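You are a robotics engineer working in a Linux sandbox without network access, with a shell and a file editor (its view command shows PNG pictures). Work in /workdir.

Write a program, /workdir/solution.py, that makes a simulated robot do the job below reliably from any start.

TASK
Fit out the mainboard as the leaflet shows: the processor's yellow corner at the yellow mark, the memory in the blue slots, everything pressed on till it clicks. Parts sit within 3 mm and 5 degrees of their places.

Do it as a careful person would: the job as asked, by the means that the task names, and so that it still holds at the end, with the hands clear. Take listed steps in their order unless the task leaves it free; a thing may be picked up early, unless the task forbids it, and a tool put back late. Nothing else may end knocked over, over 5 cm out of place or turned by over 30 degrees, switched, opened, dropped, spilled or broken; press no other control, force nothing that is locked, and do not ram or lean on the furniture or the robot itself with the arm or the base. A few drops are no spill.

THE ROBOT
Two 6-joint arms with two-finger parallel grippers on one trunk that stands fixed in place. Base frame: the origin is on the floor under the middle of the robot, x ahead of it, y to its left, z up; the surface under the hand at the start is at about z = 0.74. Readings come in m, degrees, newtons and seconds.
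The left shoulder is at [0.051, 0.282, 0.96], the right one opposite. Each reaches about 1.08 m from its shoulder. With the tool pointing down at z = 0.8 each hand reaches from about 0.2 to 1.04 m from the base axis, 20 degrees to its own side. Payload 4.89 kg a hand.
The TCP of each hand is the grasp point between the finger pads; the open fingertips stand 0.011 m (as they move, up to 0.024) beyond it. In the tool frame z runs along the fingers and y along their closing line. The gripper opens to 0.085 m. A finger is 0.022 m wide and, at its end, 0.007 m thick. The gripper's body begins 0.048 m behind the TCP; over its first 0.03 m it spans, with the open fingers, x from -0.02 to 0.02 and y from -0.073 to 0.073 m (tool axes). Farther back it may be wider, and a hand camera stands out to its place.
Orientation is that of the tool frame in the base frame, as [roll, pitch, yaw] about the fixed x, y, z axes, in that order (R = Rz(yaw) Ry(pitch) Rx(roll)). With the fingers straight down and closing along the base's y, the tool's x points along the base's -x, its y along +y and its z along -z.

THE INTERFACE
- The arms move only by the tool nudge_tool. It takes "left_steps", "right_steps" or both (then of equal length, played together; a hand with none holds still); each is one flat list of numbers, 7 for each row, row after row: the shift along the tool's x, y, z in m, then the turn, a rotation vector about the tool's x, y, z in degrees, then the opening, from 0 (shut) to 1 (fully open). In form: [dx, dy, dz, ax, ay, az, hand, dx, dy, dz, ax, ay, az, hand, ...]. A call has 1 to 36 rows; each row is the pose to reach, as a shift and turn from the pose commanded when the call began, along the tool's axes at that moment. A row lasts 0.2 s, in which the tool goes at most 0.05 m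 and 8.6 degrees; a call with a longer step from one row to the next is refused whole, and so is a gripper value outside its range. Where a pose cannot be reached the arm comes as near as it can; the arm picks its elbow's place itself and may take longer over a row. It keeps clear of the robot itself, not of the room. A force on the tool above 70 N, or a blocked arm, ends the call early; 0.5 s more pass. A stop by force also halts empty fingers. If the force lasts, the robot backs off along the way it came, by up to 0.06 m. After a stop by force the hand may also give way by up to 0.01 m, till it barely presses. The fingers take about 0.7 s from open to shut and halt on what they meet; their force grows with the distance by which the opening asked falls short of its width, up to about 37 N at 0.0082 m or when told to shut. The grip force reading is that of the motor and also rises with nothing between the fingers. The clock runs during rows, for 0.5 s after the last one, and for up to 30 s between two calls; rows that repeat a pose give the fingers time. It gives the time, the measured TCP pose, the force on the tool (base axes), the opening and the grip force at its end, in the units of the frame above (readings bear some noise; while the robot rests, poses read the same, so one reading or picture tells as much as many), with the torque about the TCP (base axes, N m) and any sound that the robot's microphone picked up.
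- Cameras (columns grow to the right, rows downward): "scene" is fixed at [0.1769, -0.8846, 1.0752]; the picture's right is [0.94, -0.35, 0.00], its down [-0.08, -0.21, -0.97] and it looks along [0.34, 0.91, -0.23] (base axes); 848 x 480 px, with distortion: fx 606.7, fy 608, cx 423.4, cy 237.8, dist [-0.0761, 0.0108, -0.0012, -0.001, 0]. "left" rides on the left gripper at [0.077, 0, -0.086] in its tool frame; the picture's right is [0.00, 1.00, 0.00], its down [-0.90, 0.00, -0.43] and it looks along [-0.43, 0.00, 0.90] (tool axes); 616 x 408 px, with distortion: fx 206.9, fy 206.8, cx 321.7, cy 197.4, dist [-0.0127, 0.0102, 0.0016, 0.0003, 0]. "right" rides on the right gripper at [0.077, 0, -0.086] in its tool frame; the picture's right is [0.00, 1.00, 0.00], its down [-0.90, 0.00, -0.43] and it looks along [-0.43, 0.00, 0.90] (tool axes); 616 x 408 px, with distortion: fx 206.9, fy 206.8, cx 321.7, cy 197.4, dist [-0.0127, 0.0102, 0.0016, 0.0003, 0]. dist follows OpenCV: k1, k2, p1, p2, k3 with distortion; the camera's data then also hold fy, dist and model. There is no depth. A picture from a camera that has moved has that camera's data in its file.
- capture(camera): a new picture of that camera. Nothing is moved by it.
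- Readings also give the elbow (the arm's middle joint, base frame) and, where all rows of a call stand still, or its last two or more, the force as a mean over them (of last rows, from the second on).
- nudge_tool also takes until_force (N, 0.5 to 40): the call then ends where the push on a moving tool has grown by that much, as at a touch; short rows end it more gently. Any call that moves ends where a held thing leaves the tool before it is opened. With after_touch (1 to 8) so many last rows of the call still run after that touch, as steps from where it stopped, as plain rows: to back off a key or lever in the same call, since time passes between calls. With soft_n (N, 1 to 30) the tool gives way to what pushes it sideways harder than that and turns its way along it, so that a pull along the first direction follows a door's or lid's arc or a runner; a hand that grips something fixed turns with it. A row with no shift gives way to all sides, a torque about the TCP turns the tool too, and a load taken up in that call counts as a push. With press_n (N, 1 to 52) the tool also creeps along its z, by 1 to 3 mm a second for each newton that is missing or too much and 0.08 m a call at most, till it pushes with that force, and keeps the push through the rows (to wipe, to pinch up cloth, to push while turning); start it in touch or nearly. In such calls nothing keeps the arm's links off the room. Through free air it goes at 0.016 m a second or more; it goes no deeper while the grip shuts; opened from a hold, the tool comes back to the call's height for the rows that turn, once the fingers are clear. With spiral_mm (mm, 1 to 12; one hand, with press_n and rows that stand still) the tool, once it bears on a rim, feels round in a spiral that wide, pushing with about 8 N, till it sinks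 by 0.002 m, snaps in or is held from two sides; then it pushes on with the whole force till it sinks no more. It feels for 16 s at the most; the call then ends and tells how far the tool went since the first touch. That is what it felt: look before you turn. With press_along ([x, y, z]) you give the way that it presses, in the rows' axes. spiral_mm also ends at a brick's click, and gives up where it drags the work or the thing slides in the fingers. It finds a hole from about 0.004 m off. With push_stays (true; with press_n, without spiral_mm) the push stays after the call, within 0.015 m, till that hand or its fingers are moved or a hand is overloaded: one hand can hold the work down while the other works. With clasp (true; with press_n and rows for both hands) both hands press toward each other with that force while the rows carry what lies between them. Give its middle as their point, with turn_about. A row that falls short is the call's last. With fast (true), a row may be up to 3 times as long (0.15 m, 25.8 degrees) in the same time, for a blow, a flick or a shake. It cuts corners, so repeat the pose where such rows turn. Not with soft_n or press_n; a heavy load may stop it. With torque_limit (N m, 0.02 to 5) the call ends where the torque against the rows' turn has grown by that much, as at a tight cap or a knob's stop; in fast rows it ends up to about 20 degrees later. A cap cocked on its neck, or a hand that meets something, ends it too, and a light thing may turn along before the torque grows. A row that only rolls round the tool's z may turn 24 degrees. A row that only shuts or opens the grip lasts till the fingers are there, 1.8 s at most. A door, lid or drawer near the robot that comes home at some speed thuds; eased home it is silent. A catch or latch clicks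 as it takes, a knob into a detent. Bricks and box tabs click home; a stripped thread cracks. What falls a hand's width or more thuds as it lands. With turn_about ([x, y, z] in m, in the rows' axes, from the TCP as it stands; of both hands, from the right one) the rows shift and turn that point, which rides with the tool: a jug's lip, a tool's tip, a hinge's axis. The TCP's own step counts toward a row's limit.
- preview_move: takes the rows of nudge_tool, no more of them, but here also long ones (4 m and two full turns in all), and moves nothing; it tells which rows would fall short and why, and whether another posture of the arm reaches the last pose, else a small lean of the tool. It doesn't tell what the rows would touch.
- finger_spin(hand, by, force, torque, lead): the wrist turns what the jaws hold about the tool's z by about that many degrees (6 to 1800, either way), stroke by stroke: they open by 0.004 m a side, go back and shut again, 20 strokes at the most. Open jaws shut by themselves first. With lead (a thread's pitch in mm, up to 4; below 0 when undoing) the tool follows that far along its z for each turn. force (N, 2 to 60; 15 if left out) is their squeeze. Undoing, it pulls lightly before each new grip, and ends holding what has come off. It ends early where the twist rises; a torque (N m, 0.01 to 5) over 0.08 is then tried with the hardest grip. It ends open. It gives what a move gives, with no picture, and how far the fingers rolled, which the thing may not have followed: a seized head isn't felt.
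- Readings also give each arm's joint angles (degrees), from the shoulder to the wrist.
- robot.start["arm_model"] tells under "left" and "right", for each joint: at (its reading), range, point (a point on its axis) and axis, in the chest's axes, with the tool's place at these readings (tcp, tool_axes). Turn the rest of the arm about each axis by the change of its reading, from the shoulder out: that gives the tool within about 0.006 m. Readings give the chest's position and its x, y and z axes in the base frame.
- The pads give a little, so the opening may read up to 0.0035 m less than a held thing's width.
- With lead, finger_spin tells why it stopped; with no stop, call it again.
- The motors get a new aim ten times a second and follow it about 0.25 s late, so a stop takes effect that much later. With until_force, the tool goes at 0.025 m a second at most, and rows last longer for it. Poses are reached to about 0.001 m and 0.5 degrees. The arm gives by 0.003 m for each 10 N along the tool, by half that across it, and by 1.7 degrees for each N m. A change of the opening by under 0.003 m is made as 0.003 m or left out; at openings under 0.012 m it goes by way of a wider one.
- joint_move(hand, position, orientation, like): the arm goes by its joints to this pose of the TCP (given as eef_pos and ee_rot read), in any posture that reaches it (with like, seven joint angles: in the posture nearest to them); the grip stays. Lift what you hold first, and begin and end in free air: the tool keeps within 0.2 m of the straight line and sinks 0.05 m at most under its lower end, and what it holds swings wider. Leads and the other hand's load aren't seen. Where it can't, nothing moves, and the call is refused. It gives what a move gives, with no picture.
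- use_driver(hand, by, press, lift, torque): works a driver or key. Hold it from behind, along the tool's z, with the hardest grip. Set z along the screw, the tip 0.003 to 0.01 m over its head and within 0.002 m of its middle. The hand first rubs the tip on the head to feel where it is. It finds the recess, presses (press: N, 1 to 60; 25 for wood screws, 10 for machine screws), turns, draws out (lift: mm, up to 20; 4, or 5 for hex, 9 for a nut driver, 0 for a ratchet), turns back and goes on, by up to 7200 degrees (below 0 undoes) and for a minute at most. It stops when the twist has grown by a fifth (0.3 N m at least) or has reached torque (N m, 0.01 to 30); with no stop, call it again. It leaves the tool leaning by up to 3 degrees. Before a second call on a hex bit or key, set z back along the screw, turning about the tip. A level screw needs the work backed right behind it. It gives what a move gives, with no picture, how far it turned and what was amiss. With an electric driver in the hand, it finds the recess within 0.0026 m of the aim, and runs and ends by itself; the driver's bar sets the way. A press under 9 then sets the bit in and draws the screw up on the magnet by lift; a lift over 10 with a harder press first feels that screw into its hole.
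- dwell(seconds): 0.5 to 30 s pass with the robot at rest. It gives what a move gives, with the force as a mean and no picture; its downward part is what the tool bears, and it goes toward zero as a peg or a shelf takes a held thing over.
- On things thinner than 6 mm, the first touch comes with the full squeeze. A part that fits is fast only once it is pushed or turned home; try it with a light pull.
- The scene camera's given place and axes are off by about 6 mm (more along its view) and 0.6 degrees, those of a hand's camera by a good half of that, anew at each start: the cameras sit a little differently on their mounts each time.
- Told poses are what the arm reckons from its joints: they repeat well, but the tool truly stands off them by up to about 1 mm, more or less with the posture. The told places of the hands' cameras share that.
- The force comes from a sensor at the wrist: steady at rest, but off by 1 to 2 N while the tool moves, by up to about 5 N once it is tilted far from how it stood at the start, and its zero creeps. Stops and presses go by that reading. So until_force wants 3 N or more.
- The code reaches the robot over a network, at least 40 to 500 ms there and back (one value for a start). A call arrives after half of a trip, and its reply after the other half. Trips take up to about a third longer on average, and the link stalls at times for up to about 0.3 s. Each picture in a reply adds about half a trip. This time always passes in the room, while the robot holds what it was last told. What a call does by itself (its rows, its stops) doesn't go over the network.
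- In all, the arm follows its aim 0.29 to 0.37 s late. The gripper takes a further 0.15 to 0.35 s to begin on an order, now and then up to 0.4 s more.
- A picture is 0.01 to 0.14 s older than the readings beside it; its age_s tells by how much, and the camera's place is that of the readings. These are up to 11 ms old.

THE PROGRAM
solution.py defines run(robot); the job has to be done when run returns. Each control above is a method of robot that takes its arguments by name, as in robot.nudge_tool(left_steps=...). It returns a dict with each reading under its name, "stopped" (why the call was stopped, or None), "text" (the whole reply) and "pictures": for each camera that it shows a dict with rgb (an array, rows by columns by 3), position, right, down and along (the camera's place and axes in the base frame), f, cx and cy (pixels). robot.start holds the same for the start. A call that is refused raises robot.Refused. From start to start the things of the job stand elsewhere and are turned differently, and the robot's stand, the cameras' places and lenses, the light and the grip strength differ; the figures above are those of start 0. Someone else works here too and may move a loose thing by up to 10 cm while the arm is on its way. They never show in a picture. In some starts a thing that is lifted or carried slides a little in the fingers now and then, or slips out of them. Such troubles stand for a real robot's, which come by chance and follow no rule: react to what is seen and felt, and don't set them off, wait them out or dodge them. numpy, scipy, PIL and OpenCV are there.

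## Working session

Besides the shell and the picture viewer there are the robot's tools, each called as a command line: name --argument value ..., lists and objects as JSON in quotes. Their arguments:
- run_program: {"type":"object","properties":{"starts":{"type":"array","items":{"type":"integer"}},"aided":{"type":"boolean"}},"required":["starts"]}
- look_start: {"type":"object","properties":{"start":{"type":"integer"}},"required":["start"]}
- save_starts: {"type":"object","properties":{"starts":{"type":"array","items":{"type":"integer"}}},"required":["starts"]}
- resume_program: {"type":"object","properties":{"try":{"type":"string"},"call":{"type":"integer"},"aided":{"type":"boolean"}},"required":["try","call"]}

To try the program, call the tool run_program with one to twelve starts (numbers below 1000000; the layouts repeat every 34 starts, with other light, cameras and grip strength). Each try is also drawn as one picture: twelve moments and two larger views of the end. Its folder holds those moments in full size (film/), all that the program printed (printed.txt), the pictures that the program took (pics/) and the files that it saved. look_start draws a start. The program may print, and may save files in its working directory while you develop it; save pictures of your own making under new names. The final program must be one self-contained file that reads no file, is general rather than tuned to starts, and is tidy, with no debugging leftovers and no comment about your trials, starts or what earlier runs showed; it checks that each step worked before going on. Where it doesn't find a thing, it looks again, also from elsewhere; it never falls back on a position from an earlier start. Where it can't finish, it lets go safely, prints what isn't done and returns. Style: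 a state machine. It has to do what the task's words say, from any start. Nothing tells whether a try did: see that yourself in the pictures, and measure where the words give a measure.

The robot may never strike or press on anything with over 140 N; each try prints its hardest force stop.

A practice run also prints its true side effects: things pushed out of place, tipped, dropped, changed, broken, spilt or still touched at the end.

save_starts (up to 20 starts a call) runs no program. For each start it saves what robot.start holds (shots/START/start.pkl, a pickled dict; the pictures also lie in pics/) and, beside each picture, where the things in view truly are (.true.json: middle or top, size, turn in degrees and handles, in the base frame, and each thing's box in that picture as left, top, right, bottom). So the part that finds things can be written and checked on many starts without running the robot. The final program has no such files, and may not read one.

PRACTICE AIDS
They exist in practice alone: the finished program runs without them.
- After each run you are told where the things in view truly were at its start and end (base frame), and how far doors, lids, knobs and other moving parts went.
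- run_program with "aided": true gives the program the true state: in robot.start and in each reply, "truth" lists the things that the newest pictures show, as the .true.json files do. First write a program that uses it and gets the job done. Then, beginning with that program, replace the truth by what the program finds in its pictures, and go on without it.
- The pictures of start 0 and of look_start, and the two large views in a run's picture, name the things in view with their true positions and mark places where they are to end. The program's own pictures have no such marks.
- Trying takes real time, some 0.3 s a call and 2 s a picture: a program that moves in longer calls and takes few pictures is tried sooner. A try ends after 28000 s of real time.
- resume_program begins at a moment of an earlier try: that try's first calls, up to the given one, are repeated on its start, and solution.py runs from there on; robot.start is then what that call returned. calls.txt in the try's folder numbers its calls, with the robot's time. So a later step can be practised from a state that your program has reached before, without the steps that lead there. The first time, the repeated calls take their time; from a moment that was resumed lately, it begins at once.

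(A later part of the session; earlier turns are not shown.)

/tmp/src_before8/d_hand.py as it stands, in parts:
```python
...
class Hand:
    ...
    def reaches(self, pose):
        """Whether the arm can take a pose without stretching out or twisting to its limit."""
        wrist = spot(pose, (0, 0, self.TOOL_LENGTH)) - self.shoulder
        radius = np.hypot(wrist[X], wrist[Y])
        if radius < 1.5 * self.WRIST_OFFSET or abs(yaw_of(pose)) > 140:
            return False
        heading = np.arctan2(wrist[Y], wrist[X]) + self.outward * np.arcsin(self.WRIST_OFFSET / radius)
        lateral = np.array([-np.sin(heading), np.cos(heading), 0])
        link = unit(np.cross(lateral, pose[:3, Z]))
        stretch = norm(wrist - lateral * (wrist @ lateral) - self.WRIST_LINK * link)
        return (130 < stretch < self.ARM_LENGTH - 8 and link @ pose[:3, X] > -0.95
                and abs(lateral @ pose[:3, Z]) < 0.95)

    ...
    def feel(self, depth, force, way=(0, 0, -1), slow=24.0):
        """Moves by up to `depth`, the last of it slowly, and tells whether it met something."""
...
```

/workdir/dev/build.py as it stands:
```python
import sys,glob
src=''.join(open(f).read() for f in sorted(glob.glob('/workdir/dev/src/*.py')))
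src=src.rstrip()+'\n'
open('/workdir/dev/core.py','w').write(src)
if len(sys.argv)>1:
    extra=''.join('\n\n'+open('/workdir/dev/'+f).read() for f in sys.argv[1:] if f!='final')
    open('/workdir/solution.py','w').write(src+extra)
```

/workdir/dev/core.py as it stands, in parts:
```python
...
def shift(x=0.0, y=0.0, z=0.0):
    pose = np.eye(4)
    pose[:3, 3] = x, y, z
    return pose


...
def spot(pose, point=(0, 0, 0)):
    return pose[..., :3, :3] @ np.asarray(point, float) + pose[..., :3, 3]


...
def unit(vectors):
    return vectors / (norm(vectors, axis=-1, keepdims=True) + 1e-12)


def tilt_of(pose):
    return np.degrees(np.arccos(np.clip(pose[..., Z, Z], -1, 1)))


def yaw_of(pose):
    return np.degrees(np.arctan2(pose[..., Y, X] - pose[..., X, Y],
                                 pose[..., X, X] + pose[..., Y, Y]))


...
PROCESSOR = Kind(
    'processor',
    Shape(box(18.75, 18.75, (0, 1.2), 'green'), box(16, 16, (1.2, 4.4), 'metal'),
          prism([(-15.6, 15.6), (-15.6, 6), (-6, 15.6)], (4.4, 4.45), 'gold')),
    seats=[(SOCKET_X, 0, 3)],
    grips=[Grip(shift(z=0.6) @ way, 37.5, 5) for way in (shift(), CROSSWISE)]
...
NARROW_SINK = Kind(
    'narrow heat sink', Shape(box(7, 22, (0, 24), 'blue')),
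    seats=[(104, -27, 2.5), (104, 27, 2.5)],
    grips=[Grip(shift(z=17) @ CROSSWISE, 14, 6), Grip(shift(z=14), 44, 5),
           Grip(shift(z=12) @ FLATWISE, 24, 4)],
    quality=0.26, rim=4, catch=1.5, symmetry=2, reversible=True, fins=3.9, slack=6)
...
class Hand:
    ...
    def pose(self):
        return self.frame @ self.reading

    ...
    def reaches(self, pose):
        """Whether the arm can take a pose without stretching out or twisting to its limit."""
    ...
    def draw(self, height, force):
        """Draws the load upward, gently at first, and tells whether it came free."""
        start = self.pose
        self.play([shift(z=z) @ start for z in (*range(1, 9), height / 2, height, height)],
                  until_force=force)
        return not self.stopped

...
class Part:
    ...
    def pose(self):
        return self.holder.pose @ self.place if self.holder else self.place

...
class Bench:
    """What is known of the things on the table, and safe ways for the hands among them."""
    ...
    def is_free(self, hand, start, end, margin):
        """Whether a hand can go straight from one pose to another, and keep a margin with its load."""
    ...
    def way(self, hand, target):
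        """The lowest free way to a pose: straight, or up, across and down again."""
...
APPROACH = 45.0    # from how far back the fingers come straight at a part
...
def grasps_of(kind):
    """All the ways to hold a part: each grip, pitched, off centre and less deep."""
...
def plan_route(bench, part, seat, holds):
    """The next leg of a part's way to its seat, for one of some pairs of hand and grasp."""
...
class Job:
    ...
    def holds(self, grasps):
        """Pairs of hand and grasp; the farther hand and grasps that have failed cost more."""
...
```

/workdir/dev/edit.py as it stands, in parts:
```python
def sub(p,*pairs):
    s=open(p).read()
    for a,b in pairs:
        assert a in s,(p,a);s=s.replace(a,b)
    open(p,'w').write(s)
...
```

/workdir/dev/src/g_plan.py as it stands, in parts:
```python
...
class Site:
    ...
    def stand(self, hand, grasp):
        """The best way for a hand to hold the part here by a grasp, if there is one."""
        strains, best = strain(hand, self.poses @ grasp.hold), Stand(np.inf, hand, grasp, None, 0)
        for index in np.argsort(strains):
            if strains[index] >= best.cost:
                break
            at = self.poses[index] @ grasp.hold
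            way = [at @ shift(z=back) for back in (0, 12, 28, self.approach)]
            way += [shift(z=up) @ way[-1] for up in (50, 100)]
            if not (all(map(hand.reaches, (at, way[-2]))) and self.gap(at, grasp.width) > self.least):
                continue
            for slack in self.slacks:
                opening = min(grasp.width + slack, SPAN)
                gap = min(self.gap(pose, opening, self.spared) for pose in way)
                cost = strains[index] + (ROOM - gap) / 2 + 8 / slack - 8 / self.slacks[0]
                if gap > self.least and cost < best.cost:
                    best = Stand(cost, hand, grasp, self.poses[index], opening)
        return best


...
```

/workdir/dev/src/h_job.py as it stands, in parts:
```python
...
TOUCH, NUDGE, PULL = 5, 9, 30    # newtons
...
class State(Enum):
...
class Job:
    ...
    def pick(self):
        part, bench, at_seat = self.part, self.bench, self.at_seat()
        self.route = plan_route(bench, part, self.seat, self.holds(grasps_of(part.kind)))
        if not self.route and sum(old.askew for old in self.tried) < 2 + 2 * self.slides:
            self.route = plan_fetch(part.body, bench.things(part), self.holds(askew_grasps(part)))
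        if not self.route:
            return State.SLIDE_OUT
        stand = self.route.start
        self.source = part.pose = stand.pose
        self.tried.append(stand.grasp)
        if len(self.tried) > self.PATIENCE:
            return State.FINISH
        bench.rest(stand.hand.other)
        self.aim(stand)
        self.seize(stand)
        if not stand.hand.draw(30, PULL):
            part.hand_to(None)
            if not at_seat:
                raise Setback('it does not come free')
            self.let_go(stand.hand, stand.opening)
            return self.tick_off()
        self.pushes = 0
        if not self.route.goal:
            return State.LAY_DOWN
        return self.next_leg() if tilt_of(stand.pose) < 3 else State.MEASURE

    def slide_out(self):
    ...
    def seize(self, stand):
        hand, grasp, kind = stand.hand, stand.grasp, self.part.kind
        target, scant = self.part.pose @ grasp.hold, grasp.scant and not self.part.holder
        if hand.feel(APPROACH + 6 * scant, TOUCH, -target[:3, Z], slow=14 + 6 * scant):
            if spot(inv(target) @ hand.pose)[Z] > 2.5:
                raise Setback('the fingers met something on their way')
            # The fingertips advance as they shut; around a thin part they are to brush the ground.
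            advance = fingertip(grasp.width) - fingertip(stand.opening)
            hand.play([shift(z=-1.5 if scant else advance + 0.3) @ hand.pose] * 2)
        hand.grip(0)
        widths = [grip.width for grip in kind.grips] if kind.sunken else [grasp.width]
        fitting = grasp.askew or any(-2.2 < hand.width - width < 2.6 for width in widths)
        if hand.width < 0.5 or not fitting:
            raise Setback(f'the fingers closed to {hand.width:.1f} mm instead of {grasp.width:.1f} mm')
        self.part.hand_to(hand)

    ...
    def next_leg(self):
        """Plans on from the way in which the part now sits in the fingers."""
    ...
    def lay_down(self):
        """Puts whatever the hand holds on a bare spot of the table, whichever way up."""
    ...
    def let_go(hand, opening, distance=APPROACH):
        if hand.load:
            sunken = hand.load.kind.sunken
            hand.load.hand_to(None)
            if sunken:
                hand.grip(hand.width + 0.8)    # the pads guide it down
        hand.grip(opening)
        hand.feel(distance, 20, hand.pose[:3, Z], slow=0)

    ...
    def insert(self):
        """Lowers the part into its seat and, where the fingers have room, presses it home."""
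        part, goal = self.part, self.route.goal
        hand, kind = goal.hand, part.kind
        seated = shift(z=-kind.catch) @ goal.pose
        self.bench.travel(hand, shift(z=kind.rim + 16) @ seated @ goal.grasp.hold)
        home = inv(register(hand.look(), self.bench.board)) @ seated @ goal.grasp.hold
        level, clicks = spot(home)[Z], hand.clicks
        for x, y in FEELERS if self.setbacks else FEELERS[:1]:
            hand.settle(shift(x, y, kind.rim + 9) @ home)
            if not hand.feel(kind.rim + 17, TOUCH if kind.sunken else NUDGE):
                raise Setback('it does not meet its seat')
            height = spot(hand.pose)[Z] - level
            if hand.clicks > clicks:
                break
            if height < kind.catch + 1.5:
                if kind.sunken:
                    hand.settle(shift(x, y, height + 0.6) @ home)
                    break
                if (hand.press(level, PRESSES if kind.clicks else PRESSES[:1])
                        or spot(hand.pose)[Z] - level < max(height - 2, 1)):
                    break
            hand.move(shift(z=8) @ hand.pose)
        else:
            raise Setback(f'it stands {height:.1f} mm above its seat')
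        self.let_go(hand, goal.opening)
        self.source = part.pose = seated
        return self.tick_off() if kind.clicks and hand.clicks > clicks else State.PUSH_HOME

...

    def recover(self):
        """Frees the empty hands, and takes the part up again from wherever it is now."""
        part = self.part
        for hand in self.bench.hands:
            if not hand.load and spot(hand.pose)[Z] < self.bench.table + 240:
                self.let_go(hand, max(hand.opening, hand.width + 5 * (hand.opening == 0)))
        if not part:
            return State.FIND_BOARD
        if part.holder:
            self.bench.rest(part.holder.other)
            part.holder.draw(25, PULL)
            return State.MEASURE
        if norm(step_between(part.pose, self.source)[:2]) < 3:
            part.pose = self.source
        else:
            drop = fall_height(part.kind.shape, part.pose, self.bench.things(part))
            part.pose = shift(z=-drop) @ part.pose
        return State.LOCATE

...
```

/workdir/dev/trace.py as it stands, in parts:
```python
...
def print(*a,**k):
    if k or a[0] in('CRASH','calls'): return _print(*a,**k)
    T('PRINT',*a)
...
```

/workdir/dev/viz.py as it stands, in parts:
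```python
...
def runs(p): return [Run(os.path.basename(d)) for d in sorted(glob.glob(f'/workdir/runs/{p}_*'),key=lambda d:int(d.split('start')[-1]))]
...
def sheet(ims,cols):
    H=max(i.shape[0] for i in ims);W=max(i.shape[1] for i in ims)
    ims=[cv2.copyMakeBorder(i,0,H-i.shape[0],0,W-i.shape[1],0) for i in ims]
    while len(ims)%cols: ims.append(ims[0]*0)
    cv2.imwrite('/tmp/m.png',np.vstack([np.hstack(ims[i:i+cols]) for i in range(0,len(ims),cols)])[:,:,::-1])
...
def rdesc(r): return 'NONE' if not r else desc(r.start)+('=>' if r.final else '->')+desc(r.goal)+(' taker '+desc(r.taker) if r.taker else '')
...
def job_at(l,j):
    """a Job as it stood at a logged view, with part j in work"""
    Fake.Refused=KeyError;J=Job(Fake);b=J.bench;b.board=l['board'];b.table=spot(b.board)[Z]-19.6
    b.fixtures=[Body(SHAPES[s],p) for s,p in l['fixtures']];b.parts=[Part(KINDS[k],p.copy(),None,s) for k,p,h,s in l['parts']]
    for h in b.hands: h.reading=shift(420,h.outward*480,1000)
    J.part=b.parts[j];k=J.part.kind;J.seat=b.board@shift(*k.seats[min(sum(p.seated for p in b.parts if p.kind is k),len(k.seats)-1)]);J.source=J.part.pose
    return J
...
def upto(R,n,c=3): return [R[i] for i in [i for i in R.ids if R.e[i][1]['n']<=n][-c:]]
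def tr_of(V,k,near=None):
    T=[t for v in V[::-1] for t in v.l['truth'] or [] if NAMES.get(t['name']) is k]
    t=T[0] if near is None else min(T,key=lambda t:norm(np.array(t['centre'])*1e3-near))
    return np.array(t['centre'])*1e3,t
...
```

```bash
cd /workdir/dev; ./rg 021_start131 100 175 "search|weighed|grip" | cut -c1-190 | head -60; echo; ./rg 021_start132 100 250 "search|weighed" | cut -c1-190 | head -100
```

```text
122 fit_at [-168.3 -230.4 -10.0 y-11.2 t22.7] q0.69 moved 0.1 0.3
122 end [-168.3 -230.4 -10.0 y-11.2 t22.7] T [ 1.1 -0.5 -0.5] yaw -9.0 tilt 22.0
122 == pick processor
122 plan_route r(w32.0 o54 y79 t23 c2.1+3.4)=>r(w32.0 o40 y90 t0 c0.7+3.4)
122 !! Setback('no free way leads there') ['[-144.8 518.6 240.1 y-0.0 t0.1]', '[-174.0 -230.5 77.0 y0.1 t0.3]']
122 end [-168.3 -230.4 -10.0 y-11.2 t22.7] T [ 1.1 -0.5 -0.5] yaw -9.0 tilt 22.0
124 end [-168.3 -230.4 -10.0 y-11.2 t22.7] T [ 1.1 -0.5 -0.5] yaw -9.0 tilt 22.0
124 == locate processor
130 fit_at [-168.3 -230.4 -10.0 y-11.2 t22.6] q0.70 moved 0.0 0.2
130 end [-168.3 -230.4 -10.0 y-11.2 t22.6] T [ 1.1 -0.5 -0.5] yaw -9.0 tilt 22.0
130 == pick processor
130 plan_route r(w32.0 o54 y-101 t23 c2.4+4.4)=>r(w32.0 o40 y-90 t0 c0.7+4.4)
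130 !! Setback('no free way leads there') ['[-144.8 518.6 240.1 y-0.0 t0.1]', '[-173.7 -230.6 77.3 y0.1 t0.1]']
130 end [-168.3 -230.4 -10.0 y-11.2 t22.6] T [ 1.1 -0.5 -0.5] yaw -9.0 tilt 22.0
132 end [-168.3 -230.4 -10.0 y-11.2 t22.6] T [ 1.1 -0.5 -0.5] yaw -9.0 tilt 22.0
132 == locate processor
138 fit_at [-168.2 -230.4 -9.8 y-11.2 t22.9] q0.68 moved 0.2 0.4
138 end [-168.2 -230.4 -9.8 y-11.2 t22.9] T [ 1. -0.5 -0.7] yaw -9.0 tilt 22.0
138 == pick processor
138 plan_route r(w32.0 o54 y79 t23 c2.1+6.1)=>r(w32.0 o40 y90 t0 c0.7+6.1)
138 !! Setback('no free way leads there') ['[-144.8 518.7 240.1 y-0.0 t0.1]', '[-173.9 -231.3 77.3 y0.6 t0.2]']
138 end [-168.2 -230.4 -9.8 y-11.2 t22.9] T [ 1. -0.5 -0.7] yaw -9.0 tilt 22.0
140 end [-168.2 -230.4 -9.8 y-11.2 t22.9] T [ 1. -0.5 -0.7] yaw -9.0 tilt 22.0
140 == locate processor
146 fit_at [-168.2 -230.3 -9.9 y-11.2 t22.9] q0.68 moved 0.1 0.0
146 end [-168.2 -230.3 -9.9 y-11.2 t22.9] T [ 1. -0.6 -0.6] yaw -9.0 tilt 22.0
146 == pick processor
146 plan_route r(w37.5 o60 y76 t16 c1.5+6.5)=>r(w37.5 o46 y90 t15 c1.1+6.5)
148 refine [-168.1 -230.5 -9.9 y-11.2 t22.9] q0.67 moved 0.2 0.0
149 feel r 51 5N -> False [-173.0 -229.9 7.8 y76.5 t15.7] w59.7 c 0
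151 draw True [-173.1 -230.2 36.2 y76.3 t15.7] w37.6
151 end [-168.5 -230.7 17.6 y-11.2 t22.9] T [ 1.3 -1.2 -1.2] yaw -9.0 tilt 21.0
151 == measure processor
158 fit_in_hand change [-0.1 -0.4 -0.4 0.8 0.2 0.1] q0.40
158 plan_route r(w37.6 o46 y89 t15 c1.9+0.0)=>r(w37.6 o46 y89 t15 c1.9+0.0)
158 end [-65.0 0.9 102.6 y-34.3 t14.8] T [-0.3 -0.4 -0.2] yaw -34.0 tilt 14.0
158 == insert processor
163 feel r 23 5N -> True [35.0 5.5 30.2 y89.4 t14.8] w37.6 c 0
166 end [35.0 -0.0 3.0 y-0.0 t0.0] T [ 0.4 -0.7 -0.7] yaw 0.0 tilt 0.0
166 == push_home processor
170 feel r 18 5N -> True [35.1 0.5 30.9 y45.1 t0.1] w0.0 c 0
171 feel r 20 28N -> True [35.2 0.5 30.8 y45.1 t0.1] w0.0 c 0
173 refine [35.6 0.6 2.9 y0.3 t0.0] q0.50 moved 0.9 0.3
173 end [35.0 -0.0 3.0 y-0.0 t0.0] T [ 0.4 -0.7 -0.7] yaw 0.0 tilt 0.0
173 == choose processor
173 == locate processor heat sink

126 fit_at [-147.3 -189.6 -10.0 y19.3 t27.5] q0.47 moved 0.1 0.1
126 end [-147.3 -189.6 -10.0 y19.3 t27.5] T [-0.5 0.1 -1.1] yaw 21.0 tilt 26.0
126 == pick processor
126 plan_route r(w32.0 o54 y-71 t28 c2.0+3.4)=>r(w32.0 o40 y-90 t0 c0.7+3.4)
128 refine [-147.3 -189.8 -9.9 y19.3 t27.5] q0.52 moved 0.2 0.0
132 feel r 51 5N -> False [-145.9 -184.5 7.7 y-70.8 t27.5] w53.9 c 0
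133 grip r 0.0 -> 41.1
133 !! Setback('the fingers closed to 41.1 mm instead of 32.0 mm') ['[-293.5 519.1 240.1 y-0.0 t0.0]', '[-141.6 -182.8 8.3 y-70.7 t27.1]']
133 end [-147.3 -189.8 -9.9 y19.3 t27.5] T [ 3.5 4.3 -2.2] yaw 19.0 tilt 23.0
134 grip r 46.1 -> 46.9
135 end [-147.3 -189.6 -10.0 y19.3 t27.5] T [ 3.5 4.1 -2.1] yaw 19.0 tilt 23.0
135 == locate processor
141 fit_at [-143.9 -185.6 -11.1 y17.3 t24.8] q0.52 moved 5.3 3.4
141 end [-143.9 -185.6 -11.1 y17.3 t24.8] T [ 0.1 0.3 -1. ] yaw 19.0 tilt 23.0
141 == pick processor
141 plan_route r(w32.0 o54 y107 t25 c2.6+4.0)=>r(w32.0 o40 y90 t0 c0.7+4.0)
143 refine [-143.5 -185.5 -11.2 y17.3 t24.8] q0.60 moved 0.4 0.0
144 feel r 51 5N -> False [-143.2 -177.8 6.9 y107.0 t25.0] w54.3 c 0
145 grip r 0.0 -> 34.8
145 !! Setback('the fingers closed to 34.8 mm instead of 32.0 mm') ['[-294.0 519.2 240.3 y-0.0 t0.0]', '[-143.2 -176.0 9.0 y107.1 t25.1]']
145 end [-143.5 -185.5 -11.2 y17.3 t24.8] T [-2.3 0.1 -1. ] yaw 19.0 tilt 25.0
146 grip r 39.8 -> 39.6
147 end [-143.9 -185.6 -11.1 y17.3 t24.8] T [-2.9 0.3 -1. ] yaw 17.0 tilt 23.0
147 == locate processor
153 fit_at [-146.5 -185.2 -11.1 y15.8 t24.9] q0.50 moved 2.6 1.4
153 end [-146.5 -185.2 -11.1 y15.8 t24.9] T [-0.4 -0.2 -1.1] yaw 17.0 tilt 23.0
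153 == pick processor
153 plan_route r(w32.0 o54 y-74 t25 c2.0+5.7)=>r(w32.0 o40 y-90 t0 c0.7+5.7)
155 refine [-146.8 -184.9 -11.2 y15.8 t24.8] q0.54 moved 0.4 0.0
159 feel r 51 5N -> False [-146.7 -176.8 6.5 y-73.9 t24.8] w54.3 c 0
160 grip r 0.0 -> 34.8
160 !! Setback('the fingers closed to 34.8 mm instead of 32.0 mm') ['[-294.1 519.2 240.3 y-0.0 t0.0]', '[-146.0 -176.1 8.7 y-74.2 t24.6]']
160 end [-146.8 -184.9 -11.2 y15.8 t24.8] T [-1.1 -0.4 -0.9] yaw 17.0 tilt 23.0
161 grip r 39.8 -> 39.6
162 end [-146.5 -185.2 -11.1 y15.8 t24.9] T [-2.4 -0.2 -1.1] yaw 16.0 tilt 23.0
162 == locate processor
168 fit_at [-148.9 -184.9 -11.5 y14.9 t24.3] q0.50 moved 2.5 1.5
168 end [-148.9 -184.9 -11.5 y14.9 t24.3] T [ 0.1 -0.5 -0.7] yaw 16.0 tilt 23.0
168 == pick processor
168 plan_route r(w37.5 o60 y-76 t11 c0.7+6.9)=>r(w37.5 o46 y-90 t15 c1.1+6.9)
170 refine [-149.1 -184.9 -11.5 y14.9 t24.3] q0.59 moved 0.1 0.0
171 feel r 51 5N -> False [-149.1 -178.1 3.9 y-76.2 t11.0] w60.1 c 0
172 grip r 0.0 -> 37.6
173 draw True [-148.9 -178.0 33.7 y-76.1 t11.2] w37.6
173 end [-152.6 -186.5 14.7 y15.0 t24.5] T [2.7 1.1 0.2] yaw 16.0 tilt 23.0
173 == measure processor
179 fit_in_hand change [ 0.5 0.1 0.7 0.5 -1.2 -0.1] q0.22
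179 plan_route r(w37.6 o46 y-90 t16 c1.3+0.0)=>r(w37.6 o46 y-90 t16 c1.3+0.0)
179 end [-64.3 0.6 103.9 y145.0 t16.3] T [-2.6 0.7 -0.2] yaw 145.0 tilt 14.0
179 == insert processor
186 feel r 23 5N -> True [38.1 -0.2 27.8 y-89.9 t16.2] w37.6 c 0
189 grip r 38.4 -> 38.5
190 grip r 45.6 -> 45.5
191 end [35.0 -0.0 3.0 y0.0 t0.0] T [ 2.7 0. -0.4] yaw 2.0 tilt 4.0
191 == push_home processor
192 grip r 0.0 -> 0.0
195 feel r 18 5N -> True [34.5 -0.0 32.2 y45.4 t0.1] w0.0 c 0
197 refine [38.9 1.0 3.0 y2.6 t0.0] q0.40 moved 4.0 2.6
197 !! Setback('it is 1.3 mm above and 4.0 mm beside its place') ['[-294.5 519.8 240.9 y0.3 t0.1]', '[35.0 0.2 75.5 y44.8 t0.1]']
197 end [35.0 -0.0 3.0 y0.0 t0.0] T [ 2.7 0. -0.4] yaw 2.0 tilt 4.0
198 grip r 5.0 -> 5.9
199 end [35.0 -0.0 3.0 y0.0 t0.0] T [ 2.7 0. -0.4] yaw 2.0 tilt 4.0
199 == locate processor
205 fit_at [38.3 0.6 3.7 y1.7 t0.0] q0.38 moved 3.5 1.7
205 end [38.3 0.6 3.7 y1.7 t0.0] T [-0.6 -0.5 -1.1] yaw 2.0 tilt 4.0
205 == push_home processor
206 grip r 0.0 -> 0.0
209 feel r 18 5N -> True [38.7 1.4 32.7 y45.3 t0.1] w0.0 c 0
210 rub (array([-3.4, -0.6]), 1.5) [35.1 0.6 32.9 y45.3 t0.1] None
211 feel r 8 5N -> True [35.1 0.5 30.7 y45.3 t0.1] w0.0 c 0
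212 feel r 19 28N -> True [35.1 0.7 30.5 y45.3 t0.1] w0.0 c 0
214 refine [35.6 0.3 2.9 y0.4 t0.0] q0.42 moved 0.7 0.4
214 end [35.0 -0.0 3.0 y0.0 t0.0] T [-0.3 0. -1.4] yaw 0.0 tilt 0.0
214 == choose processor
214 == locate processor heat sink
221 fit_at [-21.0 -235.5 -20.5 y145.6 t0.1] q0.58 moved 1.0 0.3
221 end [-21.0 -235.5 -20.5 y145.6 t0.1] T [-0.6 -0.6 0.9] yaw -34.0 tilt 0.0
221 == pick processor heat sink
221 plan_route r(w58.0 o80 y-35 t0 c0.1+0.0)=>r(w58.0 o72 y-0 t0 c0.0+0.0)
223 refine [-21.3 -235.5 -20.5 y145.6 t0.1] q0.65 moved 0.2 0.0
227 feel r 45 5N -> False [-20.9 -235.9 10.5 y-34.2 t0.2] w80.3 c 0
228 grip r 0.0 -> 58.1
229 draw True [-20.9 -235.9 40.6 y-34.2 t0.2] w58.1
229 plan_route r(w58.1 o72 y0 t0 c0.0+0.0)=>r(w58.1 o72 y0 t0 c0.0+0.0)
229 end [-21.4 -235.6 9.5 y145.6 t0.1] T [-0.3 -0.5 0.9] yaw -34.0 tilt 0.0
229 == insert processor heat sink
235 feel r 23 9N -> True [35.3 0.1 37.8 y0.2 t0.2] w58.1 c 0
236 feel r 9 14N -> True [35.4 0.3 37.6 y0.2 t0.2] w58.1 c 0
237 grip r 72.1 -> 72.4
238 end [35.0 -0.0 7.4 y180.0 t0.0] T [-0.3 0. 1. ] yaw 0.0 tilt 0.0
238 == push_home processor heat sink
239 grip r 0.0 -> 0.0
243 feel r 18 5N -> True [35.6 0.1 61.6 y45.3 t0.1] w0.0 c 0
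244 feel r 18 28N -> True [35.6 0.1 61.6 y45.3 t0.1] w0.0 c 0
246 refine [35.1 0.0 7.4 y180.0 t0.0] q0.49 moved 0.1 0.1
246 end [35.0 -0.0 7.4 y180.0 t0.0] T [-0.3 0. 1. ] yaw 0.0 tilt 0.0
246 == choose processor heat sink
246 == locate push pin
```

```bash
cd /workdir/dev; cp -r src /tmp/src_before9; ./py <<'EOF'
R=Run('021_start131');V=upto(R,122);l=V[-1].l;j=idx(l,PROCESSOR);J=job_at(l,j);b=J.bench
l2=upto(R,130)[-1].l;J.part.pose=l2['parts'][j][1]
r=plan_route(b,J.part,J.seat,J.holds(grasps_of(PROCESSOR)));print(rdesc(r))
h=r.start.hand;h.reading=l['hands'][0][0];h.opening=r.start.opening
t=J.part.pose@r.start.grasp.hold@shift(z=APPROACH)
print(spot(b.board),spot(t),spot(h.pose))
for z in (0,20,50,100,150): print(z,h.reaches(shift(z=z)@t),b.is_free(h,shift(z=z)@t,shift(z=z)@t,1))
print(h.reaches(J.part.pose@r.start.grasp.hold))
def info(h,pose):
    wrist = spot(pose, (0, 0, h.TOOL_LENGTH)) - h.shoulder
    radius = np.hypot(wrist[X], wrist[Y])
    heading = np.arctan2(wrist[Y], wrist[X]) + h.outward * np.arcsin(h.WRIST_OFFSET / radius)
    lateral = np.array([-np.sin(heading), np.cos(heading), 0])
    link = unit(np.cross(lateral, pose[:3, Z]))
    stretch = norm(wrist - lateral * (wrist @ lateral) - h.WRIST_LINK * link)
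    return radius,stretch,link@pose[:3,X],lateral@pose[:3,Z]
for z in (0,20,50,100): print(np.array(info(h,shift(z=z)@t)))
print(np.array(info(h,J.part.pose@r.start.grasp.hold)))
EOF
```

```text
r(w32 o54 y79 t23 c2.1+3.4)=>r(w32 o40 y90 t0 c0.7+3.4)
[562.6  -39.16 760.48] [ 372.04 -280.25  815.66] [ 387.89 -269.15  837.47]
0 False False
20 True True
50 True True
100 True True
150 True True
True
[250.53 126.42   0.03  -0.28]
[250.53 135.73   0.03  -0.28]
[250.53 153.58   0.03  -0.28]
[250.53 190.23   0.03  -0.28]
[267.43 136.07   0.09  -0.26]
```

```bash
cd /workdir/dev; ./rg 021_start124 195 226 "search|weighed|grip" | cut -c1-250 | head -24; ./py <<'EOF'
import re
def info(h,pose):
    wrist = spot(pose, (0, 0, h.TOOL_LENGTH)) - h.shoulder
    radius = np.hypot(wrist[X], wrist[Y])
    heading = np.arctan2(wrist[Y], wrist[X]) + h.outward * np.arcsin(h.WRIST_OFFSET / radius)
    lateral = np.array([-np.sin(heading), np.cos(heading), 0])
    link = unit(np.cross(lateral, pose[:3, Z]))
    w1=wrist - lateral * (wrist @ lateral) - h.WRIST_LINK * link
    return radius,norm(w1),w1[Z],link@pose[:3,X],lateral@pose[:3,Z]
b=Bench(Fake);H={h.side:h for h in b.hands};A=[]
for p in ('018','019','020','021'):
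  for R in runs(p):
    for l in R.log:
        pose=l['hands'][0][0];A.append((*info(H[l['side']],pose),tilt_of(pose),yaw_of(pose),int(R.name),l['n'],l['tag']))
A.sort(key=lambda a:a[1])
for a in A[:12]+A[40:400:30]: print(np.array(a[:-1]),a[-1])
print(len(A))
P=[a for a in A if a[-1] in('pick','insert')]
for a in P[:10]: print(np.array(a[:-1]),a[-1])
EOF
```

```text
199 fit_in_hand change [ 0.8 -0.1 0. -0.2 -0.3 -0. ] q0.41
199 plan_route -->r(w37.5 o50 y30 t60 c7.4+0.0) taker l(w37.5 o50 y120 t60 c9.1+0.0)
199 end [-65.6 -0.9 104.3 y144.4 t119.4] T [-0.3 -0.2 -1.1] yaw -35.0 tilt 120.0
199 == hand_over processor
203 refine [-62.3 -1.1 139.2 y120.1 t59.4] q0.57 moved 0.4 0.0
205 feel l 45 5N -> False [-48.9 6.5 147.8 y120.1 t59.4] w49.3 c 0
209 feel r 90 20N -> True [-108.0 -27.1 159.3 y30.5 t59.9] w49.3 c 0
211 !! Setback('the arm fell short of its aim') ['[-50.1 6.7 148.0 y120.0 t59.5]', '[-106.8 -69.8 187.0 y26.7 t52.9]']
211 end [-64.0 -1.0 139.7 y120.1 t59.4] T [ 0.5 -0.5 -0.7] yaw 121.0 tilt 60.0
214 !! Setback('the arm fell short of its aim') ['[-49.9 6.8 148.0 y120.1 t59.5]', '[-106.7 -69.6 186.7 y26.7 t52.8]']
214 end [-63.8 -0.9 139.7 y120.2 t59.4] T [ 0.3 -0.6 -0.7] yaw 120.0 tilt 60.0
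217 !! Setback('the arm fell short of its aim') ['[-49.9 6.8 148.0 y120.1 t59.5]', '[-106.7 -69.6 186.7 y26.7 t52.8]']
217 end [-63.8 -0.9 139.7 y120.2 t59.4] T [ 0.3 -0.6 -0.7] yaw 120.0 tilt 60.0
220 !! Setback('the arm fell short of its aim') ['[-49.9 6.8 148.0 y120.1 t59.5]', '[-106.7 -69.6 186.7 y26.7 t52.8]']
220 end [-63.8 -0.9 139.7 y120.2 t59.4] T [ 0.3 -0.6 -0.7] yaw 120.0 tilt 60.0
223 !! Setback('the arm fell short of its aim') ['[-49.9 6.7 148.0 y120.1 t59.5]', '[-106.7 -69.6 186.7 y26.7 t52.8]']
223 end [-63.8 -1.0 139.7 y120.2 t59.4] T [ 0.3 -0.5 -0.7] yaw 120.0 tilt 60.0
223 SKIP
223 == lay_down processor
224 !! Setback('the arm fell short of its aim') ['[-49.9 6.8 148.0 y120.1 t59.5]', '[-106.7 -69.6 186.7 y26.7 t52.8]']
224 end [-63.8 -0.9 139.7 y120.2 t59.4] T [ 0.3 -0.6 -0.7] yaw 120.0 tilt 60.0
224 == finish processor
225 == lay_down processor
226 !! Setback('the arm fell short of its aim') ['[-49.9 6.8 148.0 y120.1 t59.5]', '[-106.7 -69.6 186.7 y26.7 t52.8]']
[288.69 169.76  56.97   0.94   0.01  16.69  23.33  89.   109.  ] pick
[298.61 181.6   62.87   0.33   0.06  15.68  76.42 131.   148.  ] pick
[312.64 194.03  42.01   0.94   0.03  21.58 -13.86  85.   568.  ] pick
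[298.25 194.12  93.74  -0.52  -0.39  27.16  86.36 124.   108.  ] pick
[316.41 205.69  84.85   0.94  -0.04   7.28  -7.53  50.   117.  ] pick
[ 320.42  213.25   94.62    0.11    0.24   14.11  -62.45   60.   2392.  ] pick
[326.31 214.1   -0.62   0.92   0.08  33.71 -15.68  52.   507.  ] pick
[311.39 218.47 122.22   0.99  -0.     0.42   0.   124.   106.  ] search
[331.19 219.86  81.45   0.67   0.18  14.1  -43.2   50.   390.  ] pick
[ 276.83  226.37 -124.7     0.22   -0.37   60.3   -69.93   51.    284.  ] pick
[ 277.14  227.56 -125.05    0.17   -0.29   59.9   -73.17   51.    268.  ] pick
[320.57 228.23 124.59   1.    -0.     0.14   0.   124.   100.  ] search
[ 364.8   269.06  123.01    1.      0.      0.22   -0.16  131.   1049.  ] search
[382.9  285.89 121.73   1.    -0.     0.36  -0.23 121.   106.  ] search
[323.03 299.2  227.84   0.95  -0.     0.3    0.    50.    61.  ] survey
[ 396.28  312.42  152.03    0.99   -0.      0.1     0.3   131.   1156.  ] locate
[ 416.98  320.14  124.67    0.97   -0.      0.36    0.2    55.   1407.  ] locate
[ 423.05  325.42  123.02    0.98   -0.      0.2     0.04  131.   1007.  ] locate
[428.54 331.16 124.04   1.     0.     0.     0.16  85.   528.  ] locate
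[370.27 334.84 228.06   0.92  -0.     0.1   -0.2   60.   299.  ] search
[ 419.45  336.62  157.56    1.      0.01    0.32    0.08   66.   1666.  ] search
[ 431.86  338.79  135.43    1.     -0.01    0.45    0.18   66.   1670.  ] search
[ 436.02  341.6   132.36   -0.03   -0.01    0.36   90.1   130.   1083.  ] pick
[447.04 343.89 106.75   0.34   0.23  14.41  81.85  83.   695.  ] pick
8302
[288.69 169.76  56.97   0.94   0.01  16.69  23.33  89.   109.  ] pick
[298.61 181.6   62.87   0.33   0.06  15.68  76.42 131.   148.  ] pick
[312.64 194.03  42.01   0.94   0.03  21.58 -13.86  85.   568.  ] pick
[298.25 194.12  93.74  -0.52  -0.39  27.16  86.36 124.   108.  ] pick
[316.41 205.69  84.85   0.94  -0.04   7.28  -7.53  50.   117.  ] pick
[ 320.42  213.25   94.62    0.11    0.24   14.11  -62.45   60.   2392.  ] pick
[326.31 214.1   -0.62   0.92   0.08  33.71 -15.68  52.   507.  ] pick
[331.19 219.86  81.45   0.67   0.18  14.1  -43.2   50.   390.  ] pick
[ 276.83  226.37 -124.7     0.22   -0.37   60.3   -69.93   51.    284.  ] pick
[ 277.14  227.56 -125.05    0.17   -0.29   59.9   -73.17   51.    268.  ] pick
```

```bash
cd /workdir/dev; python3 - <<'EOF'
from edit import *
sub('src/d_hand.py',("return (130 < stretch","return (180 < stretch"))
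sub('src/g_plan.py',("all(map(hand.reaches, (at, way[-2])))","all(map(hand.reaches, (at, *way[3:5])))"))
sub('src/h_job.py',
("""                        or spot(hand.pose)[Z] - level < max(height - 2, 1)):""","""                        or spot(hand.pose)[Z] - level < max(height - 2, kind.catch - 2, 1)):"""),
("""        fitting = grasp.askew or any(-2.2 < hand.width - width < 2.6 for width in widths)
""","""        fitting = grasp.askew or min(widths) - 2.2 < hand.width < max(widths) + 2.6
"""),
("""        return self.next_leg() if tilt_of(stand.pose) < 3 else State.MEASURE
""","""        as_planned = tilt_of(stand.pose) < 3 and abs(stand.hand.width - stand.grasp.width) < 2.6
        return self.next_leg() if as_planned else State.MEASURE
"""),
('''    def recover(self):
        """Frees the empty hands, and takes the part up again from wherever it is now."""
        part = self.part
        for hand in self.bench.hands:
            if not hand.load and spot(hand.pose)[Z] < self.bench.table + 240:
                self.let_go(hand, max(hand.opening, hand.width + 5 * (hand.opening == 0)))
''','''    def back_off(self):
        """Takes the empty hands off whatever they may touch."""
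        for hand in self.bench.hands:
            if not hand.load and spot(hand.pose)[Z] < self.bench.table + 240:
                self.let_go(hand, max(hand.opening, hand.width + 5 * (hand.opening == 0)))
                hand.feel(25, NUDGE, (0, 0, 1), slow=0)

    def recover(self):
        """Takes the part up again from wherever it is now."""
        part = self.part
        self.back_off()
'''),
("""                if hand.load:
                    self.lay_down()
""","""                self.back_off()
                if hand.load:
                    self.lay_down()
"""))
EOF
./rg 021_start128 497 600 "search|weighed" | cut -c1-170 | head -70
```

```text
497 end [-78.0 -84.0 2.5 y180.0 t0.0] 
497 == choose square heat sink
497 == locate narrow heat sink
504 fit_at [-1.3 162.5 -19.0 y158.4 t0.1] q0.28 moved 0.7 0.1
504 end [-1.3 162.5 -19.0 y158.4 t0.1] T [-167.2 -207.8 -1.4] yaw -84.0 tilt 0.0
504 == pick narrow heat sink
504 plan_route l(w14.0 o27 y68 t0 c0.7+0.4)=>l(w14.0 o20 y-90 t0 c1.0+0.4)
508 refine [-1.6 162.5 -19.0 y158.4 t0.1] q0.35 moved 0.3 0.0
510 feel l 45 5N -> False [-3.7 158.3 15.9 y68.3 t0.2] w27.4 c 1
511 grip l 0.0 -> 14.0
512 draw False [-3.3 158.3 23.2 y67.5 t0.1] w14.4
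512 !! Setback('it does not come free') ['[-3.3 158.3 23.2 y67.5 t0.1]', '[-140.7 -590.9 240.3 y0.3 t0.0]']
512 end [-1.4 162.5 -11.8 y158.1 t0.2] T [-167.1 -207.9 -8.6] yaw -84.0 tilt 0.0
513 grip l 19.4 -> 19.1
514 end [-1.3 162.5 -19.0 y158.4 t0.1] T [-167.2 -207.8 -1.4] yaw -84.0 tilt 0.0
514 == locate narrow heat sink
522 fit_at [-1.3 162.1 -15.7 y156.8 t0.0] q0.30 moved 3.4 1.7
522 end [-1.3 162.1 -15.7 y156.8 t0.0] T [-167.2 -207.4 -4.7] yaw -84.0 tilt 0.0
522 == pick narrow heat sink
522 plan_route l(w14.0 o36 y67 t0 c0.4+0.4)=>l(w14.0 o20 y90 t0 c1.0+0.4)
524 refine [-1.8 162.2 -15.7 y156.7 t0.0] q0.41 moved 0.5 0.0
525 feel l 45 5N -> False [0.5 165.8 19.1 y66.7 t0.1] w36.4 c 1
526 grip l 0.0 -> 14.4
527 !! Setback('it slipped out of the fingers') ['[0.2 165.6 49.4 y66.7 t0.2]', '[-140.4 -591.0 240.2 y0.3 t0.0]']
527 end [-1.7 161.8 14.6 y157.3 t0.2] T [-166.7 -207.1 -35. ] yaw -84.0 tilt 0.0
528 grip l 5.0 -> 6.1
529 end [-1.3 162.1 -15.7 y156.8 t0.0] T [-167.2 -207.4 -4.7] yaw -84.0 tilt 0.0
529 == locate narrow heat sink
535 fit_at [-1.2 161.7 -15.4 y156.1 t0.2] q0.28 moved 0.5 0.7
535 end [-1.2 161.7 -15.4 y156.1 t0.2] T [-167.3 -207. -5. ] yaw -84.0 tilt 0.0
535 == pick narrow heat sink
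535 plan_route l(w14.0 o36 y66 t0 c0.4+1.4)=>l(w14.0 o20 y90 t0 c1.0+1.4)
537 refine [-1.9 162.1 -15.4 y-24.0 t0.2] q0.38 moved 0.8 0.0
539 feel l 45 5N -> False [-0.5 166.0 19.6 y66.0 t0.5] w36.4 c 1
540 grip l 0.0 -> 14.4
541 !! Setback('it slipped out of the fingers') ['[1.3 165.5 50.0 y66.0 t0.7]', '[-140.1 -590.9 240.1 y0.3 t0.0]']
541 end [-0.5 161.8 14.8 y-23.4 t0.2] T [-168. -207.1 -35.2] yaw -84.0 tilt 0.0
542 grip l 5.0 -> 6.1
543 end [-1.2 161.7 -15.4 y-23.9 t0.2] T [-167.3 -207. -5. ] yaw -84.0 tilt 0.0
543 == locate narrow heat sink
549 fit_at [-1.2 161.9 -15.3 y-24.8 t0.1] q0.28 moved 0.2 0.9
549 end [-1.2 161.9 -15.3 y-24.8 t0.1] T [-167.3 -207.2 -5.1] yaw -84.0 tilt 0.0
549 == pick narrow heat sink
549 plan_route l(w14.0 o36 y65 t0 c0.3+3.1)=>l(w14.0 o20 y90 t0 c1.0+3.1)
551 refine [-1.7 162.3 -15.3 y155.2 t0.1] q0.35 moved 0.7 0.0
555 feel l 45 5N -> False [-0.2 165.4 19.7 y65.2 t0.4] w36.4 c 1
556 grip l 0.0 -> 14.4
557 !! Setback('it slipped out of the fingers') ['[-0.0 165.2 49.9 y65.2 t0.4]', '[-140.3 -590.9 240.2 y0.3 t0.0]']
557 end [-1.7 162.1 14.8 y155.8 t0.3] T [-166.8 -207.4 -35.2] yaw -84.0 tilt 0.0
558 grip l 5.0 -> 6.1
559 end [-1.2 161.9 -15.3 y155.2 t0.1] T [-167.3 -207.2 -5.1] yaw -84.0 tilt 0.0
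559 == locate narrow heat sink
565 fit_at [-0.4 162.1 -12.5 y153.0 t11.5] q0.35 moved 3.0 11.5
565 end [-0.4 162.1 -12.5 y153.0 t11.5] T [-165.8 -206.9 -7.7] yaw -84.0 tilt 0.0
565 == pick narrow heat sink
565 plan_route l(w14.0 o36 y63 t11 c0.6+4.1)=>l(w14.0 o20 y90 t0 c1.0+4.1)
569 refine [-0.4 162.1 -12.5 y-27.0 t11.5] q0.44 moved 0.0 0.0
570 feel l 45 5N -> False [-5.9 164.7 22.2 y63.0 t11.5] w36.0 c 1
571 grip l 0.0 -> 14.0
572 draw True [-5.1 165.1 52.7 y63.1 t11.4] w14.0
572 end [0.1 162.4 17.8 y-26.5 t11.3] T [-166.3 -207.4 -38. ] yaw -84.0 tilt 0.0
572 == measure narrow heat sink
579 fit_in_hand change [ 0.1 0.4 1.2 -0.1 0. -0.1] q0.47
579 plan_route l(w14.0 o20 y90 t0 c0.9+0.0)=>l(w14.0 o20 y90 t0 c0.9+0.0)
579 end [-64.9 0.3 94.1 y-144.6 t0.3] T [-103. -45.8 -114.5] yaw -84.0 tilt 0.0
579 == insert narrow heat sink
580 SABOTAGE [17.0 -13.2 122.5 y13.6 t0.4]
581 !! Setback('it slipped out of the fingers') ['[16.7 -13.1 122.2 y13.6 t0.4]', '[-140.6 -591.6 240.8 y0.4 t0.2]']
581 end [12.4 -13.8 88.3 y-76.1 t0.6] T [-180.4 -31.5 -108.7] yaw -84.0 tilt 0.0
582 grip l 5.0 -> 6.1
```

```bash
cd /workdir/dev; python3 build.py; ./py <<'EOF'
R=Run('021_start128');V=upto(R,511,4);l=V[-1].l
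c,t=tr_of(V,NARROW_SINK,spot(l['hands'][0][0]));print(spot(inv(l['board']),c),t)
V2=upto(R,560,4)
sheet([draw(v,[],c,50,380) for v in V+V2],4)
EOF
```

```text
[ -1.5  162.67  -3.4 ] {'name': 'narrow heat sink', 'centre': [0.562, 0.273, 0.757], 'size': [0.044, 0.014, 0.024], 'yaw': 68.0, 'tilt': 0, 'foot_top_z': [0.745, 0.769]}
```

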